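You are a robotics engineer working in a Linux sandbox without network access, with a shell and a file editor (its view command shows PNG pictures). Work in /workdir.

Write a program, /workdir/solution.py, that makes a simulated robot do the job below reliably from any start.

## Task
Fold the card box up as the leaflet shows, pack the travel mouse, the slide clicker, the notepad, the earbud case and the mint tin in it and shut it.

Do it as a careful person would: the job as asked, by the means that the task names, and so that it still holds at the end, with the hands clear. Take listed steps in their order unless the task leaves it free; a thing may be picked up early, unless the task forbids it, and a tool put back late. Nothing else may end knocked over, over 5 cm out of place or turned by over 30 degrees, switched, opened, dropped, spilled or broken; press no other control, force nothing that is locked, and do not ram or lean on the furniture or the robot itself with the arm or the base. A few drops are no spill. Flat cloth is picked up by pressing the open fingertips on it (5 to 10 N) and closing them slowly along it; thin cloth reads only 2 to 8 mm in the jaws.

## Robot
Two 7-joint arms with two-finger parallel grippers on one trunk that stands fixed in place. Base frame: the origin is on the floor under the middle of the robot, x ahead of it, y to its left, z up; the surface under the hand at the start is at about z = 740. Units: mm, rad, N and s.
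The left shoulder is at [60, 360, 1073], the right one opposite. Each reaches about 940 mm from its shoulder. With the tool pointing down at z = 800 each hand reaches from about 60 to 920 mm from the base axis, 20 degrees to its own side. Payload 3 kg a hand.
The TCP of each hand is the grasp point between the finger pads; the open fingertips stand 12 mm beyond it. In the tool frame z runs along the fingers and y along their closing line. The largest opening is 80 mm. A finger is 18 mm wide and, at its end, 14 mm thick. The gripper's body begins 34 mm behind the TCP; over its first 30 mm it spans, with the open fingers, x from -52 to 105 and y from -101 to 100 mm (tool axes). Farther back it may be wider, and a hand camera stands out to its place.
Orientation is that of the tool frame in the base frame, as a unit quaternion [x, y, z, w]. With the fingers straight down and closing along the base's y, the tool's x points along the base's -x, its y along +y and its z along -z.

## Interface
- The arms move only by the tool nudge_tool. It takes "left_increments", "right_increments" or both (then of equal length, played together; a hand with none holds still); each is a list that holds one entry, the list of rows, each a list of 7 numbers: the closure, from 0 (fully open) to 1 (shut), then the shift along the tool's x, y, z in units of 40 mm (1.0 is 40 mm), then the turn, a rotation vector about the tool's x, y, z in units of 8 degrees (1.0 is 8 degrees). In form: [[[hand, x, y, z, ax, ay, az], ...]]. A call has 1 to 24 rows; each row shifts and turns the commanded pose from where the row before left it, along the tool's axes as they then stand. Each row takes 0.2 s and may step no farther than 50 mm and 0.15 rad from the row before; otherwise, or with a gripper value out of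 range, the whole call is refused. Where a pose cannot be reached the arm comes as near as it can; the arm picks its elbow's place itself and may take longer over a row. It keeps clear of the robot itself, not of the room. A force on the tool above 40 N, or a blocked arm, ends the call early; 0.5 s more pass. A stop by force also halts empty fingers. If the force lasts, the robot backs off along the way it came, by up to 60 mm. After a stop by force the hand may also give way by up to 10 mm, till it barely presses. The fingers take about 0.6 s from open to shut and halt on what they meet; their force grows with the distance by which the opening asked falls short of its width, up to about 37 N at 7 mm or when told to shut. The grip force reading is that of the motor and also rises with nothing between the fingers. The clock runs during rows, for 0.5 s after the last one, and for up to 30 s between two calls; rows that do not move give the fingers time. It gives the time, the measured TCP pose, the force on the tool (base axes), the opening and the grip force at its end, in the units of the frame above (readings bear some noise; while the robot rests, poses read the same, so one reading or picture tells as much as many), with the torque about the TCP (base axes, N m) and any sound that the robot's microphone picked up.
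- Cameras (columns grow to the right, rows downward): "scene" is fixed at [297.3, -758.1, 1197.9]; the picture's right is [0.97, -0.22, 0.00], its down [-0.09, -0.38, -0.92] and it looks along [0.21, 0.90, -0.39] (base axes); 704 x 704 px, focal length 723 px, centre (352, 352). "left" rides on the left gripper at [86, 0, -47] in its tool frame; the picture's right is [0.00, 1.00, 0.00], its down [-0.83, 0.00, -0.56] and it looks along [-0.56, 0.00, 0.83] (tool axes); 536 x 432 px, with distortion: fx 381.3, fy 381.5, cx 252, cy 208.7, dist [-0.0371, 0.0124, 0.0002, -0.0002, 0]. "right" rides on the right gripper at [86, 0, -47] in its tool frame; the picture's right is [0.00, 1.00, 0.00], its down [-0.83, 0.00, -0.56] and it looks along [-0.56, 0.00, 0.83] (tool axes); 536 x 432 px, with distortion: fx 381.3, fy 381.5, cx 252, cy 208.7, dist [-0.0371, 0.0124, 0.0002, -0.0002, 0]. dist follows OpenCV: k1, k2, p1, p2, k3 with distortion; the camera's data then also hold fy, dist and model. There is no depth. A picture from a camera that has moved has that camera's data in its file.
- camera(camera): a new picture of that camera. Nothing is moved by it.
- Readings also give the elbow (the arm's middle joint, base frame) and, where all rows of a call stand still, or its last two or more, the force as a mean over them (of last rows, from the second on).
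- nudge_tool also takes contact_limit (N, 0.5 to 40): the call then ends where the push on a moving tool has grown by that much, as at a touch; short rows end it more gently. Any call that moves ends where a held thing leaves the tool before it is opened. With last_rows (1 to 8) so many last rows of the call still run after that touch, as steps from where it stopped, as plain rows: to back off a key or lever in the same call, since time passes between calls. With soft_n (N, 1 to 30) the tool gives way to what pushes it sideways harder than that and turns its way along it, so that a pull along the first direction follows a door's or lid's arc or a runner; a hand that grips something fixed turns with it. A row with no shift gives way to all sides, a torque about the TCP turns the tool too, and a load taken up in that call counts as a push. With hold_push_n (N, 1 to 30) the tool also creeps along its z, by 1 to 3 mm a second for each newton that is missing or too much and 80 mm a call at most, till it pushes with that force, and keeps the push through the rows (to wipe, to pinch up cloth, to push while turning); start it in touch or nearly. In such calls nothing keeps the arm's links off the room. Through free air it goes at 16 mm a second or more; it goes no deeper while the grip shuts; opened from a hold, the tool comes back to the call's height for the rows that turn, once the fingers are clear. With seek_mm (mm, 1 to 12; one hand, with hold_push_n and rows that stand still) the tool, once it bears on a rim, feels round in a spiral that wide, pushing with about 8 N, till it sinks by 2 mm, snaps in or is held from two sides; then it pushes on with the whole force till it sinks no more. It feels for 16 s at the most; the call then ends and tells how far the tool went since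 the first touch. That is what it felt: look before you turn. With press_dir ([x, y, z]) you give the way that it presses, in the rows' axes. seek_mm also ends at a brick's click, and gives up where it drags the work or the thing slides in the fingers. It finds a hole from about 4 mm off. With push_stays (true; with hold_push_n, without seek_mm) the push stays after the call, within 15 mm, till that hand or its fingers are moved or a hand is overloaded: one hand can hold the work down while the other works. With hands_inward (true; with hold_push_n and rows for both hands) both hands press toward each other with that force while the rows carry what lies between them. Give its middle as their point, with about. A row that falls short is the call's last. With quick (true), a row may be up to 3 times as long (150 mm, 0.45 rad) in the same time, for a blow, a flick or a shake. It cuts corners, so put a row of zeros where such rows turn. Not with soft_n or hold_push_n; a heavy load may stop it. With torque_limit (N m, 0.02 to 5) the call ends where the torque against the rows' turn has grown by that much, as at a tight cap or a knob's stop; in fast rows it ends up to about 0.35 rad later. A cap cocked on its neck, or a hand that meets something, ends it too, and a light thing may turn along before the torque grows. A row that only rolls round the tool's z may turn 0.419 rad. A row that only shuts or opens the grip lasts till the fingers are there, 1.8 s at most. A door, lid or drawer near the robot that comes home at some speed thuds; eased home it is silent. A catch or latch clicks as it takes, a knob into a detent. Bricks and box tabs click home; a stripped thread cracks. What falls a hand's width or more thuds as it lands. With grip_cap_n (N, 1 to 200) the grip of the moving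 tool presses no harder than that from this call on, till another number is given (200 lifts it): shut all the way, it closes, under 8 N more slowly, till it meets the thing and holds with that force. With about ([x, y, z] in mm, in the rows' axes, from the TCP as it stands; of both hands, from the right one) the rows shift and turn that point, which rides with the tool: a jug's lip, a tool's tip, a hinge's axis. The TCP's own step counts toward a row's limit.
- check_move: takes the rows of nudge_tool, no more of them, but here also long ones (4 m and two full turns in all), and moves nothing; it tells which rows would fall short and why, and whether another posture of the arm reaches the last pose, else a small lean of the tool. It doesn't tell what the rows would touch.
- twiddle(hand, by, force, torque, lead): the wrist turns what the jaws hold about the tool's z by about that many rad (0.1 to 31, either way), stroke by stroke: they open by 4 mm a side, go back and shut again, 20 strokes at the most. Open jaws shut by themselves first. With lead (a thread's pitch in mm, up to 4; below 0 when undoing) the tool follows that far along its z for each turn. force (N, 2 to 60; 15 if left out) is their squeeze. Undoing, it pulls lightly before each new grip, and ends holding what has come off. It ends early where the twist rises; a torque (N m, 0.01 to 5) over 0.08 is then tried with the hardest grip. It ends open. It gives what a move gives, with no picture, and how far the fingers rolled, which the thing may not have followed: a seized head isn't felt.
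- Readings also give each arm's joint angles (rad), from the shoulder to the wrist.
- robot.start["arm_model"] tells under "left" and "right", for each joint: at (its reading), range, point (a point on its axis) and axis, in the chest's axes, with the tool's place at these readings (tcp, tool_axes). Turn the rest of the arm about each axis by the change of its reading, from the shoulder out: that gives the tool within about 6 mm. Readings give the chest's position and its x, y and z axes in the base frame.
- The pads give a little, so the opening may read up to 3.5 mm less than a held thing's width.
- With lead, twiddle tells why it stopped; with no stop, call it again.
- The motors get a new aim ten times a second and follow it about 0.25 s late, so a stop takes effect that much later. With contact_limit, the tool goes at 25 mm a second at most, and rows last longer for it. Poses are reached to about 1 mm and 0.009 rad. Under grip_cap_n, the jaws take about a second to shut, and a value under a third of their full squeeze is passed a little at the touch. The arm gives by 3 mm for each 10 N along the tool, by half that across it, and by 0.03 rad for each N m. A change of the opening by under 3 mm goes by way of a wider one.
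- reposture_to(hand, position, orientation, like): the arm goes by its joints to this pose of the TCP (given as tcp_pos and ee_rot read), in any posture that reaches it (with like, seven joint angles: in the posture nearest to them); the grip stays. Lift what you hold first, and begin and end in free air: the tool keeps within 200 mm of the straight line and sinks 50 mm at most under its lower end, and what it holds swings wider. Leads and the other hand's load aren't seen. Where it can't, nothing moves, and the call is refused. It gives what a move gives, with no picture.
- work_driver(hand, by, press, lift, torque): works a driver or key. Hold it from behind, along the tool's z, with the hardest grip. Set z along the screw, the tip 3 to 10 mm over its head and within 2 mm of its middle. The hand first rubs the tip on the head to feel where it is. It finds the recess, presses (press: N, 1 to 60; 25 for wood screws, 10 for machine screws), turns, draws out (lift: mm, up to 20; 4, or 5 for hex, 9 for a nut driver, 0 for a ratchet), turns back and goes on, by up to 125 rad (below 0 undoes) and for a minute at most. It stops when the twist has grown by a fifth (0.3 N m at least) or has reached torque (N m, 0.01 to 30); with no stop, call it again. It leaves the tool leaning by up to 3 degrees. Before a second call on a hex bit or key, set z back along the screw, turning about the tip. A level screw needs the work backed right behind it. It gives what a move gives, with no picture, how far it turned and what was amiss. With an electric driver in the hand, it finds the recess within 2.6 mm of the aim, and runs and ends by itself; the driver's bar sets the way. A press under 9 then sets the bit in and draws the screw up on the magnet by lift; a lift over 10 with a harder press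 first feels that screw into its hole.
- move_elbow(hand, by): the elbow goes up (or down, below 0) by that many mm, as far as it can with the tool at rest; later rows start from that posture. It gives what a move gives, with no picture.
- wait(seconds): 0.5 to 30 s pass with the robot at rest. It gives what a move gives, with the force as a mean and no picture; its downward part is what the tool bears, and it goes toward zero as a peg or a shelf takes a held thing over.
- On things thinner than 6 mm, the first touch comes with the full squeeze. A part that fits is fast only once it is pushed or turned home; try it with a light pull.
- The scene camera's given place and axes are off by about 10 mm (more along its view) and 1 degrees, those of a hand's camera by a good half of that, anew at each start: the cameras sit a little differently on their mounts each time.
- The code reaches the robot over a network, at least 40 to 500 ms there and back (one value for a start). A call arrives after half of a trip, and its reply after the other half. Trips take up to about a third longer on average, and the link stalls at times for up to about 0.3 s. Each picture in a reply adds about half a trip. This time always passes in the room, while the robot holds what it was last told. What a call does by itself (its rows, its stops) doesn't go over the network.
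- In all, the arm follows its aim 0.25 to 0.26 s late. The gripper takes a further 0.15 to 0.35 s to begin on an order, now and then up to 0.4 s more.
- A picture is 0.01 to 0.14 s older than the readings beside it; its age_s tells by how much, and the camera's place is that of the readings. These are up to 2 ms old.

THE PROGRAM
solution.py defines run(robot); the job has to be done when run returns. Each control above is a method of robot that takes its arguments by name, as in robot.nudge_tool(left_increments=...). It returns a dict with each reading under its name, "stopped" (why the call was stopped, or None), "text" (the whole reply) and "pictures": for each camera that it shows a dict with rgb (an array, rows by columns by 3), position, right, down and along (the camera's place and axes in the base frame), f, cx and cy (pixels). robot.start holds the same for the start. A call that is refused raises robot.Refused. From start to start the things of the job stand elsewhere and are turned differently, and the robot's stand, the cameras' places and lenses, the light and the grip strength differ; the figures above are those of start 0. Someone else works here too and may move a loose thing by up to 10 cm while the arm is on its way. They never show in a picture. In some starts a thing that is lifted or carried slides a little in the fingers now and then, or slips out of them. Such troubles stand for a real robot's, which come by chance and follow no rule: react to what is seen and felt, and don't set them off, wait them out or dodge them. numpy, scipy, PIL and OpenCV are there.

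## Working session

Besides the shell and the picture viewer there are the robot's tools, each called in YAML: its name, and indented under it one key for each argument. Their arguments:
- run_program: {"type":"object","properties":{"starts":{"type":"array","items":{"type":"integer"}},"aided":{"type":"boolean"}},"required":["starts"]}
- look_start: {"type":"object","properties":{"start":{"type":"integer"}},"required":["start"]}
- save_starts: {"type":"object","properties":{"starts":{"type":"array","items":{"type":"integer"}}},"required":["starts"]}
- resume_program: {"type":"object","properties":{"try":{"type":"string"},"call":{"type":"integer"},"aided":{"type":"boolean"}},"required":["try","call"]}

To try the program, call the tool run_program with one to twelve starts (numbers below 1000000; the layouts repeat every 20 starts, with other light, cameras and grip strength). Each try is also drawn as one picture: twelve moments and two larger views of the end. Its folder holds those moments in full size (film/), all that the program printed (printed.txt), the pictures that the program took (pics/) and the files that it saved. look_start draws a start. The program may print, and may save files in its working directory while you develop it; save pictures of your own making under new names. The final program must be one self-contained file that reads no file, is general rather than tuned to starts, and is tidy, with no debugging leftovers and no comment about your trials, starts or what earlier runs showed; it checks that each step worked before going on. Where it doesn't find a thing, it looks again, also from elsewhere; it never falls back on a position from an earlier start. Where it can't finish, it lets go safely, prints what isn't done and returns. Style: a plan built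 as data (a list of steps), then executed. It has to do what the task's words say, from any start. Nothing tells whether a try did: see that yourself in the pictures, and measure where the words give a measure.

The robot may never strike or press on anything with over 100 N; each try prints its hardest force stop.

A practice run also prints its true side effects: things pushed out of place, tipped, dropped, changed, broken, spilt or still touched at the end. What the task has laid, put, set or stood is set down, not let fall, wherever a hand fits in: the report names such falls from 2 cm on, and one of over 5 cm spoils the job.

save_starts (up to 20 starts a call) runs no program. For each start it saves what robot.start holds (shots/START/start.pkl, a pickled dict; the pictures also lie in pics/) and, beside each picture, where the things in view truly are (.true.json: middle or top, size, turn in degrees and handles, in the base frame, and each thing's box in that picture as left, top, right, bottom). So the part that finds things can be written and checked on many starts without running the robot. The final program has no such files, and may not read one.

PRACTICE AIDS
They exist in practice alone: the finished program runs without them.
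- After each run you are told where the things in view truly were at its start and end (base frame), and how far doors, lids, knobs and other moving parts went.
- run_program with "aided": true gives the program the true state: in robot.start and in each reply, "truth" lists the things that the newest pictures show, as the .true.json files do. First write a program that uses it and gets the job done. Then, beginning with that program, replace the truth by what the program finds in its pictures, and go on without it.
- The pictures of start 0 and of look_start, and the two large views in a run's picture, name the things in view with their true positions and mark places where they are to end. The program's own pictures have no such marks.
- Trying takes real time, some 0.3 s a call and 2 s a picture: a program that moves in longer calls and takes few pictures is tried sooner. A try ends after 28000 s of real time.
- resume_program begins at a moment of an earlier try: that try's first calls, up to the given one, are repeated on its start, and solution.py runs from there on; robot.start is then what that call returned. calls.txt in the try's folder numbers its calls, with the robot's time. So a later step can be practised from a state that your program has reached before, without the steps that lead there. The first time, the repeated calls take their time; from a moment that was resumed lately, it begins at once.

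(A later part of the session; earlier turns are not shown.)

View /workdir/pics/t.png

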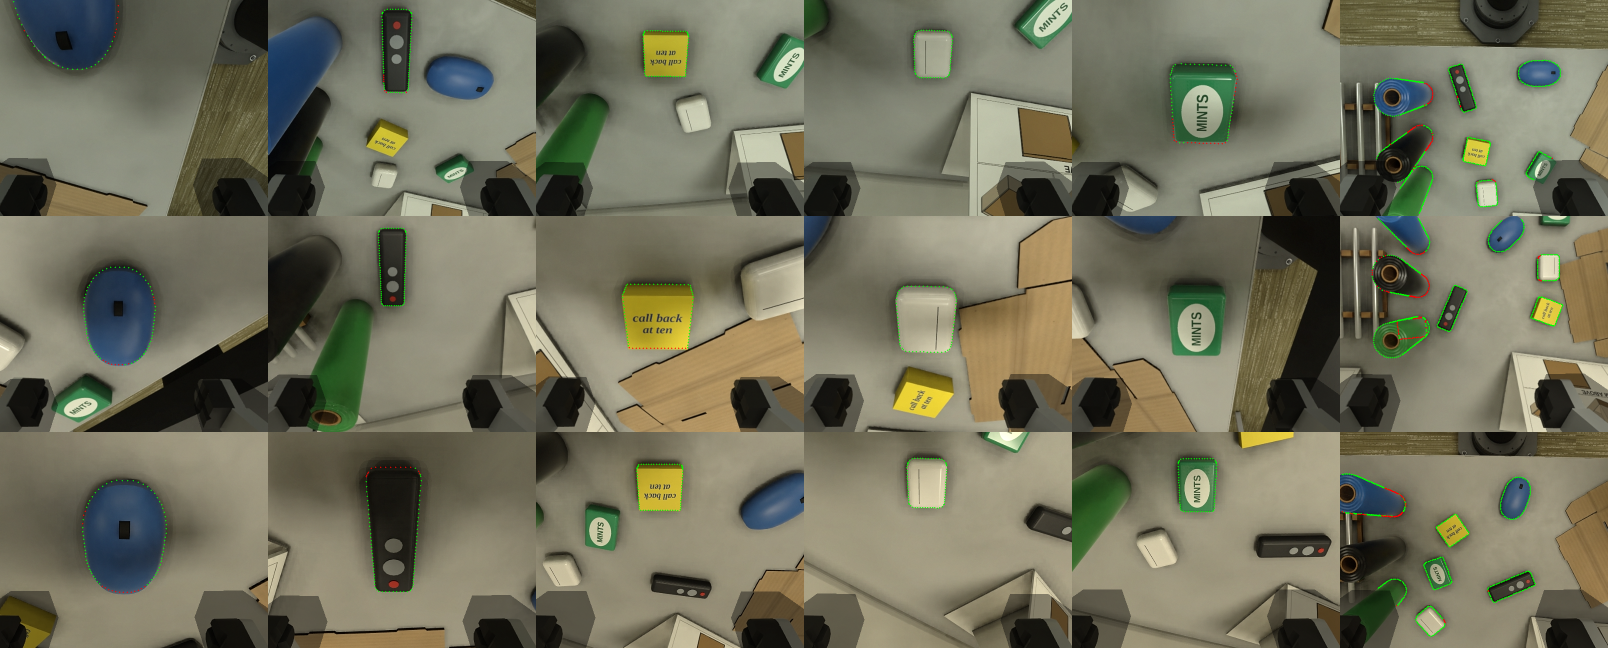

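```bash
cd /workdir; for n in 030 031 032 033; do echo == $n; cut -c1-215 runs/${n}_*/printed.txt | sed 's/ back -\?0.[0-9]//; s/  */ /g' | tail -16; done; echo; cut -c1-200 runs/049*/printed.txt | sed 's/  */ /g' | head -24
```

```text
== 030
wall top [ -5. -134. 36.] [ -5. -130. 36.]
 front beside [0.0, -0.3, 0.3] ears 82.8 82.7 sides 86.5 89.8 F [-0.5 0.2 0.8] gap 74.0 tcp [ 6.7 -161.7 41.8] box [-6. 1. 36.] 0.0 17 
 front hooked [4.4, 1.5, 1.1] ears 82.8 82.7 sides 86.5 90.0 F [ 1. 0.2 -0.1] gap 74.1 tcp [ 3.7 -139.7 56.6] box [-6. 0. 37.] 0.0 17 
 front freed [2.5, 1.7, 1.2] ears 82.8 82.7 sides 86.5 88.4 back 3.0 F [ 0.1 0.2 -0.2] gap 74.0 tcp [ 3.8 -139.3 57.6] box [-7. -1. 22.] 0.0 8 
 front clasped [13.7, 23.2, 25.4] ears 82.3 82.3 sides 85.9 88.1 back 2.5 F [-0.1 -0.2 -0.1] gap 2.8 tcp [ 3.9 -139.3 57.8] box [-25. 3. 10.] 6.0 4 
 front level [1.0, 27.2, 61.5] ears 82.3 82.3 sides 85.9 88.1 back 1.7 F [-2.1 0.3 4.5] gap 2.5 tcp [ 15. -135.7 51.7] box [-8. 1. 28.] 1.0 15 
 ! right stopped in row 6 (right hand): the force on the tool changed by as muc err [-0.9 2.2 20.5]
 front seat [0.1, 22.0, 67.3] ears 82.3 82.3 sides 85.9 88.1 back 1.7 F [-1. -0.2 2.9] gap 2.5 tcp [ 14.1 -135.2 30.5] box [-1. 2. 2.] 0.0 0 
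25.0
 pin [-8.2 -1.7 25.1]
 front pinned [0.8, 22.1, 65.9] ears 82.3 82.3 sides 85.9 88.1 F [0.8 1.2 2. ] gap 2.5 tcp [ 15. -137.6 31.2] box [0. 0. 1.] 0.0 0 
 front th30 [14.9, 22.0, 56.0] ears 82.3 82.3 sides 85.9 88.1 back 3.0 F [ 0.2 -10. 0.7] gap 2.4 tcp [ 15.7 -130. 56.1] box [0. 0. 6.] 0.0 3 
 front th60 [53.8, 15.8, 38.6] ears 83.7 84.5 sides 85.9 88.1 F [ 1.2 -2.6 -0.6] gap 2.7 tcp [ 16.2 -103.4 73.2] box [1. 1. 2.] 0.0 0 
 front th80 [71.2, 13.2, 32.2] ears 86.4 86.9 sides 85.9 88.1 F [ 0.7 -1.8 1.6] gap 2.7 tcp [ 16. -85.1 78. ] box [1. 1. 1.] 0.0 0 
 ! right right hand out of reach, approached as far as the arm can: row 1 (row 1: the arm is stretched; short by 7.0 mm and 0.052 rad) err [ 1. -18.3 -0.5]
 BOX STOP t=258 [524.0, 271.0, 741.0] 0.0 0 {'right side': 88.1, 'right front ear': 86.9, 'inner wall': 32.2, 'wall top': 13.2, 'front wall': 71.2, 'left back ear': 82.9, 'right lid wing': 1.4, 'left side': 85.9, 
== 031
26.100000000000023
 front drawn [1.2, 22.0, 66.0] ears 82.3 82.3 sides 85.9 88.1 back None F [-0.7 -0.1 1.2] gap 2.6 tcp [ 14.7 -137.3 32.4] box [0. 0. 3.] 0.0 1 
 pin [-5.2 0.1 24.7]
 front pinned [1.9, 22.0, 65.3] ears 82.3 82.3 sides 85.9 88.1 F [1.8 0.7 1.2] gap 2.6 tcp [ 15. -137.1 32. ] box [0. 0. 1.] 0.0 0 
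 front th30 [13.8, 22.0, 56.6] ears 82.3 82.3 sides 85.9 88.1 back 3.3 F [ 2.1 -7.3 1.1] gap 2.3 tcp [ 15. -130.5 56. ] box [0. 0. 6.] 0.0 3 
 front th60 [53.5, 16.4, 40.2] ears 83.7 84.5 sides 85.9 88.1 F [ 2. -3.3 0.8] gap 2.3 tcp [ 15.3 -103.4 73.8] box [1. 0. 2.] 0.0 1 
 front th80 [76.3, 12.9, 31.4] ears 87.3 87.7 sides 85.9 88.1 F [ 2. -2.3 4.1] gap 2.3 tcp [ 15.3 -79.6 78.8] box [0. 0. 1.] 0.0 0 
 front th96 [90.8, 12.5, 26.3] ears 93.4 94.4 sides 85.9 88.1 F [-3. -6.3 7.1] gap 2.3 tcp [ 15.5 -61.9 77.8] box [0. 0. 1.] 0.0 0 
 front back [51.3, 11.5, 33.4] ears 82.9 83.2 sides 85.9 88.1 F [ 3.3 -2.4 2. ] gap 2.3 tcp [ 15. -112.1 72.7] box [1. 0. 1.] 0.0 0 
 front open [50.0, 11.4, 33.3] ears 82.9 82.9 sides 85.9 88.1 F [ 0.5 -0.1 0.1] gap 29.7 tcp [ 15.1 -112. 72.7] box [0. 0. 2.] 0.0 0 
 front free [50.0, 11.4, 33.3] ears 82.9 82.9 sides 85.9 88.1 F [ 0.7 -1.4 -0.8] gap 29.7 tcp [ 17. -107.7 113.3] box [0. 0. 2.] 0.0 0 
== 032
 front before [50.0, 11.4, 33.3] ears 82.9 82.9 sides None None F [-0.1 -1.1 -0.1] gap 61.8 tcp [ -1.9 -173.4 85.7] box [0. 0. 2.] 0.0 0 
 front 135 [79.4, 13.6, 39.9] ears 87.6 87.8 sides None None F [1.4 0.2 0. ] gap 61.5 tcp [ -1.1 -110.5 83.6] box [0. 0. 3.] 0.0 1 
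 front 168 [90.6, 21.2, 54.2] ears 91.9 91.6 sides 82.6 None F [ 1.3 -0.6 1.9] gap 61.5 tcp [ -1.4 -83.8 62.9] box [0. 0. 1.] 0.0 0 
 front 180 [90.7, 24.4, 64.9] ears 92.4 92.5 sides 82.5 None F [-0.7 -1.5 3.2] gap 42.8 tcp [ -0.9 -68.8 59.9] box [0. 0. 1.] 0.0 0 
 front 200 [90.7, 26.6, 79.6] ears 92.7 92.8 sides 82.5 None F [ 0.5 -1.2 4.7] gap 40.5 tcp [ -0.8 -68.3 51.3] box [0. 0. 1.] 0.0 0 
 ! right stopped in row 4 (right hand): the held thing left the tool; the comma err [-1.6 0.6 3.9]
 front 220 [88.9, 23.9, 106.1] ears 89.4 89.5 sides 83.3 83.7 F [-0.6 1.4 4.5] gap 35.1 tcp [ 0.6 -70.2 41.9] box [1. 0. 1.] 0.0 0 
 front 238 [89.4, 28.3, 114.3] ears 89.5 89.5 sides 83.3 85.0 F [-0.8 2.2 8.6] gap 27.3 tcp [ 1.3 -71.5 38.9] box [1. 0. 2.] 0.0 0 
 front 254 [89.9, 38.6, 119.4] ears 89.6 89.6 sides 83.3 86.6 F [-0.3 0.6 9.5] gap 19.7 tcp [ 1.2 -73.9 36.8] box [1. 0. 1.] 0.0 0 
 front 270 [90.6, 56.0, 122.8] ears 90.0 90.0 sides 87.5 87.5 back -1.0 F [1.5 2.9 7.5] gap 8.5 tcp [ 1. -78.1 33.2] box [1. 0. 2.] 0.0 0 
 front open [88.7, 43.4, 111.6] ears 89.5 89.5 sides 87.7 87.7 F [-0.1 1.2 1.5] gap 35.9 tcp [ 1. -77.6 34. ] box [0. 0. 2.] 0.0 0 
 front free [52.0, 26.8, 70.6] ears 84.6 85.6 sides 86.6 87.7 F [ 0.6 -0.4 -0.4] gap 35.7 tcp [ 0.6 -79.4 91.4] box [ 0. -4. 2.] 0.0 0 
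== 033
 front start [90.6, 57.1, 122.0] ears 90.0 90.0 sides 87.6 87.6 back -1.1 F [1.5 2.6 7.3] gap 8.6 tcp [ 0.2 -77.9 33.4] box [0. 0. 2.] 0.0 0 
 front soft [90.5, 58.3, 120.7] ears 90.0 90.0 sides 87.7 87.7 F [1.3 0.5 6. ] gap 9.0 tcp [ 0.2 -77.9 33.2] box [0. 0. 2.] 0.0 0 
 front down0 [90.5, 59.4, 119.9] ears 90.0 90.0 sides 87.8 87.8 F [-1.1 -2.7 12.8] gap 9.0 tcp [ 0.2 -77.9 33. ] box [0. 0. 2.] 0.0 0 
 front down1 [90.5, 60.0, 119.4] ears 90.0 90.0 sides 87.9 87.9 F [-2.3 -4.2 17.6] gap 9.0 tcp [ 0.4 -77.9 30.1] box [0. 0. 2.] 0.0 0 
 front down2 [90.5, 60.3, 119.2] ears 90.0 90.0 sides 87.9 87.9 F [-1.6 -2.7 18.2] gap 9.1 tcp [ 0.9 -77.7 26.6] box [0. 0. 2.] 0.0 0 
 front down3 [90.5, 60.4, 119.1] ears 90.0 90.0 sides 87.9 87.9 F [-0.8 -2.7 17.4] gap 9.0 tcp [ 1.2 -77.8 24.6] box [0. 1. 2.] 0.0 0 
 front down4 [90.5, 60.6, 118.9] ears 90.0 90.0 sides 88.0 88.0 F [-1.1 -2.1 16.6] gap 9.1 tcp [ 1.5 -77.9 20.8] box [0. 1. 2.] 0.0 0 
 front down5 [90.5, 61.0, 118.6] ears 90.0 90.0 sides 88.0 88.0 F [-1.6 -2.2 21.7] gap 9.1 tcp [ 1.5 -77.9 20.6] box [0. 1. 2.] 0.0 0 
 front down6 [90.4, 62.3, 117.3] ears 90.0 89.9 sides 88.0 88.0 F [-2.8 -3.6 26.4] gap 9.1 tcp [ 1.6 -77.9 20.5] box [0. 1. 2.] 0.0 0 
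 front down7 [90.2, 65.8, 114.1] ears 90.0 89.8 sides 88.2 88.2 F [-3.7 -6.3 31. ] gap 9.4 tcp [ 1.7 -77.7 20.1] box [0. 1. 2.] 0.0 0 
 front down8 [89.7, 77.4, 102.9] ears 90.0 89.6 sides 88.7 88.7 back -1.0 F [-5.2 -8.2 35.8] gap 9.6 tcp [ 1.9 -77.8 19. ] box [0. 1. 2.] 0.0 0 
 front hard [89.7, 79.1, 101.3] ears 90.0 89.6 sides 88.7 88.7 back -1.0 F [-4.8 -7.9 35.3] gap 9.3 tcp [ 2. -77.8 18.8] box [0. 1. 2.] 0.0 0 
 front open [89.6, 76.4, 102.5] ears 90.0 89.6 sides 88.7 88.7 F [0.2 0.1 1.5] gap 36.1 tcp [ 2.2 -77.7 19.4] box [0. 1. 2.] 0.0 0 
 front free [89.7, 74.5, 104.4] ears 90.0 89.6 sides 88.7 88.7 F [ 0. 0. -1.2] gap 36.1 tcp [ -0.9 -79. 72. ] box [0. 1. 2.] 0.0 0 

 lid start [90.5, 39.7, 49.8, 95.6, None] ears 90.0 90.0 top 78.0 F [-0.4 0.2 2.3] tcp [ 1.3 45.4 113.7] box [0. 0. 1.] -1.0 0 
 lid rolled [90.5, 51.3, 49.8, 95.6, None] ears 90.0 90.0 top 77.6 F [1.9 0.8 2.2] tcp [-0.2 62.9 82.3] box [-4. -0.1 1. ] -1.0 0 
[ 0.6 0.4 -0.3 2.3 1.3 0.8 0. ]
 lid pressed [90.5, 67.4, 49.8, 95.6, None] ears 90.0 90.0 top 77.5 F [-0.5 0.6 19.3] tcp [-0.6 56. 75.1] box [-4. -1.1 1. ] -1.0 0 
 lid R off [90.5, 67.5, 49.8, 95.6, None] ears 90.0 90.0 top 77.5 F [-0.3 0.5 19.9] tcp [-0.6 55.9 75. ] box [-4. -1.1 1. ] -1.0 0 
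 lid (24, 60, 30) [90.5, 67.7, 61.6, 95.6, None] ears 90.0 90.0 top 77.5 F [ 0. 0.4 19.2] tcp [-0.6 55.9 75. ] box [-4. -1.1 1. ] -1.0 0 
 R [ 0.4 -0.6 0.1] [ -0.8 -97.8 97.8]
 lid (22, 80, 30) [90.0, 70.8, 74.3, 95.6, None] ears 90.0 89.6 top 77.5 F [-1.5 2.2 19.6] tcp [-0.4 55.6 74.2] box [-4. -1.1 1. ] -1.0 0 
 R [-0.6 -2.6 0.4] [ -0.6 -92.1 84. ]
 lid (21, 100, 30) [88.7, 73.6, 92.8, 95.6, None] ears 90.0 89.5 top 77.5 F [-1. 4.4 20. ] tcp [-0.5 55.9 73.7] box [-4. -1.1 1. ] -1.0 0 
 R [ 1.1 -4.5 1.2] [ -0.6 -85.4 76.7]
 lid (18, 104, 26) [88.8, 74.9, 99.6, 95.6, None] ears 90.0 89.5 top 77.5 F [-1.3 5.9 19.7] tcp [-0.4 54.9 72.6] box [-4. -1.1 1. ] -1.0 0 
 R [-0.4 -5. -0.5] [ -0.3 -83.9 72.3]
 lid (15, 106, 20) [89.6, 75.5, 99.5, 95.6, None] ears 90.0 89.6 top 77.5 F [-0.9 4.8 19.8] tcp [-0.1 53.6 71.8] box [-4. -1.1 1. ] -1.0 0 
 R [-1.1 -5.5 -2.5] [ -0.2 -84.9 69.8]
 lid (12.5, 108, 15) [90.0, 76.9, 100.7, 95.6, None] ears 90.0 89.6 top 77.5 F [-2.8 5.2 21.9] tcp [-0.1 52.5 70.9] box [-4. -1.1 1. ] -1.0 0 
 R [-0.7 -5.3 -4. ] [ 0.2 -85.2 67.4]
 lid R off [90.5, 78.2, 96.8, 95.6, None] ears 90.0 90.0 top 77.5 F [ 0.8 2.1 19.9] tcp [ 0.2 51.5 70.2] box [-4. -1.1 1. ] -1.0 0 
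 lid 8 [90.5, 83.2, 95.2, 93.0, None] ears 90.0 90.0 top 77.5 F [ 1.9 1.9 19.3] tcp [ 0. 49.9 67.5] box [-4. -1.1 1. ] -1.0 0 
[0.5 0.5 0. ]
 lid 3 [90.5, 88.2, 91.9, 88.9, None] ears 90.0 90.0 top 77.5 F [ 0.6 3.3 18.6] tcp [-0. 48.5 64.7] box [-4. -1.1 1. ] -1.0 0 
[0.5 0.5 0. ]
 lid 0 [90.5, 91.0, 89.3, 88.7, None] ears 90.0 90.0 top 77.5 F [ 1.8 2.7 19.4] tcp [-0.1 47.4 63. ] box [-4. -1.1 1. ] -1.0 0 
[0.5 0.4 0. ]
```

```bash
cd /workdir; ls; ls src dev; cat src/a_base.py
```

```text
dev
pics
runs
shots
solution.py
src
start0
dev:
crop.py
e.py
items_test.py
kin.py
lib.py
m.py
p.sh
sheet.py
t_collect.py
util.py
vis.py

src:
a_base.py
b_sight.py
"""Fold the card box as its leaflet shows, pack five things in it and shut it.

Lengths are in mm and angles in degrees. The box frame has its origin on the table under the
middle of the box's floor, with Y toward the lid and X away from the robot.
"""
import re
from collections import namedtuple

import cv2
import numpy as np
from scipy.spatial.transform import Rotation

EX, EY, UP = np.eye(3)
TIP = 12.2                      # the fingertips stand this far beyond the TCP
FINGER = 8.5                    # half of a fingertip's width
CARD = 3.0
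OPEN = 80.0
LENS = np.array([86.0, 0.0, -47.0])

Pose = namedtuple('Pose', 'p R gap', defaults=(None,))


class Hitch(Exception):
    """A step has not gone as planned."""


# ---------------------------------------------------------------- geometry

def sind(a):
    return np.sin(np.radians(a))


def cosd(a):
    return np.cos(np.radians(a))


def vec(x, y, z=0.0):
    return np.array([x, y, z], float)


def unit(v):
    return np.asarray(v, float) / np.linalg.norm(v)


def wrap(angle, period=360.0):
    return (angle + period / 2) % period - period / 2


def rot(axis, angle):
    return Rotation.from_rotvec(unit(axis) * np.radians(angle)).as_matrix()


def rotvec(R):
    return Rotation.from_matrix(R).as_rotvec()


def from_rotvec(v):
    return Rotation.from_rotvec(v).as_matrix()


def tool(along, camera_side):
    """Tool axes with the fingers pointing `along` and the camera toward `camera_side`."""
    z = unit(along)
    x = unit(camera_side - z * (camera_side @ z))
    return np.column_stack([x, np.cross(z, x), z])


def downward(heading):
    """Fingers straight down; at heading 0 the camera is toward -x, at 90 toward -y."""
    return rot(UP, heading) @ tool(-UP, -EX)


def viewpoint(eye, heading, tilt):
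    """The pose that puts the hand's camera at `eye`; at a tilt of 34 it looks straight down."""
    R = downward(heading) @ rot(EY, tilt)
    return Pose(eye - R @ LENS, R)


class Frame:
    """A place and three axes in the base frame."""

    def __init__(self, origin, axes):
        self.origin, self.axes = origin, axes

    def point(self, p):
        return self.origin + np.asarray(p, float) @ self.axes.T

    def local(self, p):
        return (p - self.origin) @ self.axes

    def pose(self, p, R, gap=None):
        return Pose(self.point(p), self.axes @ R, gap)

    def local_pose(self, pose):
        return Pose(self.local(pose.p), self.axes.T @ pose.R)

    def tipped(self, axis, pivot, angle):
        Q = rot(axis, angle)
        return Frame(self.point(pivot - Q @ pivot), self.axes @ Q)


# ---------------------------------------------------------------- arms

class Rig:
    """The robot and its newest readings."""

    def __init__(self, robot):
        self.robot, self.last, self.sounds = robot, robot.start, []
        self.left, self.right = Arm(self, 'left'), Arm(self, 'right')

    def call(self, control, **arguments):
        try:
            reply = getattr(self.robot, control)(**arguments)
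        except self.robot.Refused as refusal:
            raise Hitch(f'{control} was refused: {refusal}') from None
        self.last = {**self.last, **reply}
        self.sounds += re.findall(r'heard: (.*)', reply['text'])
        return reply

    def wait(self, seconds):
        self.call('wait', seconds=seconds)

    def play(self, ways, step=45.0, turn=8.0, rest=0, until_touch=None, **options):
        """Take each arm through its poses, all in time; tell whether a touch ended the move."""
        tracks = {arm: [] for arm in ways}
        ends = {arm: arm.aim for arm in ways}
        for poses in zip(*ways.values()):
            legs = [(arm, ends[arm], pose, rotvec(ends[arm].R.T @ pose.R)) for arm, pose in zip(ways, poses)]
            count = max(int(np.ceil(max(1, np.linalg.norm(b.p - a.p) / step, np.degrees(np.linalg.norm(spin)) / turn)))
                        for _, a, b, spin in legs)
            for arm, a, b, spin in legs:
                gap = a.gap if b.gap is None else b.gap
                tracks[arm] += [Pose(a.p + (b.p - a.p) * u, a.R @ from_rotvec(spin * u), gap)
                                for u in np.arange(1, count + 1) / count]
                ends[arm] = tracks[arm][-1]
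        for arm, track in tracks.items():
            track += [track[-1]] * rest
        if until_touch:
            options['contact_limit'] = until_touch
        for first in range(0, len(track), 24):
            parts = {arm: track[first:first + 24] for arm, track in tracks.items()}
            reply = self.call('nudge_tool', **options,
                              **{arm.side + '_increments': [arm.rows(part)] for arm, part in parts.items()})
            for arm, part in parts.items():
                arm.aim = part[-1]
            stopped = reply['stopped']
            if stopped or 'out of reach' in reply['text']:
                self.left.sync(), self.right.sync()
            if stopped and 'left the tool' in stopped:
                row = first + int(re.search(r'row (\d+)', stopped).group(1))
                if row < len(track):
                    return self.play({arm: track[row:] for arm, track in tracks.items()}, step, turn, 0, until_touch, **options)
                return self.play({arm: [Pose(*track[-1])] for arm, track in tracks.items()}, step, turn, 0, until_touch, **options)
            if stopped and until_touch:
                return True
            if stopped:
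                raise Hitch(stopped)
            if 'out of reach' in reply['text']:
                raise Hitch('a pose was out of reach')
        return False


class Arm:
    """One arm: its readings, the pose it was last given, and its moves."""

    def __init__(self, rig, side):
        self.rig, self.side = rig, side
        self.sign = 1 if side == 'left' else -1
        self.shoulder = vec(60, 360 * self.sign)
        self.aim = Pose(self.pos, self.ori, OPEN)

    def reading(self, name):
        return np.array(self.rig.last[f'{self.side}_{name}'], float)

    pos = property(lambda self: self.reading('tcp_pos'))
    ori = property(lambda self: Rotation.from_quat(self.reading('ee_rot')).as_matrix())
    gap = property(lambda self: float(self.reading('finger_gap')))
    force = property(lambda self: self.reading('ft_force'))

    def sync(self):
        self.aim = Pose(self.pos, self.ori, self.aim.gap)

    def rows(self, track):
        rows, a = [], self.aim
        for b in track:
            row = [1 - b.gap / OPEN, *(a.R.T @ (b.p - a.p) / 40), *(np.degrees(rotvec(a.R.T @ b.R)) / 8)]
            rows.append([float(v) for v in row])
            a = b
        return rows

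    def go(self, *way, **options):
        return self.rig.play({self: way}, **options)

    def shift(self, by, **options):
        return self.go(Pose(self.aim.p + by, self.aim.R), **options)

    def grip(self, gap, **options):
        self.go(self.aim._replace(gap=gap), **options)

    def heading(self, pose):
        """The pose's heading, counted within the range that the wrist can turn through."""
        reach = pose.p - self.shoulder
        bearing = np.degrees(np.arctan2(reach[1], reach[0]))
        heading = np.degrees(np.arctan2(-pose.R[0, 1] - pose.R[1, 0], pose.R[1, 1] - pose.R[0, 0]))
        return bearing - 45 * self.sign + wrap(heading - bearing + 45 * self.sign)

    def route(self, goal, height):
        """Up to `height`, across, and down to the goal."""
        here = self.aim
        start = vec(*here.p[:2], max(here.p[2], height))
        end = vec(*goal.p[:2], max(goal.p[2], height))
        h0, h1 = self.heading(here), self.heading(goal)
        lean0, lean1 = rotvec(downward(h0).T @ here.R), rotvec(downward(h1).T @ goal.R)
        way = [Pose(start, here.R)] if start[2] - here.p[2] > 3 else []
        way += [Pose(start + (end - start) * u, downward(h0 + (h1 - h0) * u) @ from_rotvec(lean0 + (lean1 - lean0) * u), goal.gap)
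                for u in np.linspace(0, 1, int(abs(h1 - h0) / 30) + 2)[1:]]
        return way + [goal] * bool(end[2] - goal.p[2] > 1)

    def travel(self, goal, height=860.0):
        self.sync()
        self.go(*self.route(goal, height))
        self.sync()

    def park(self):
        self.travel(Pose(vec(420, 500, 1000) if self.sign > 0 else vec(400, -270, 1020), downward(0), OPEN))

    def picture(self):
        return self.rig.call('camera', camera=self.side)['pictures'][self.side]
```

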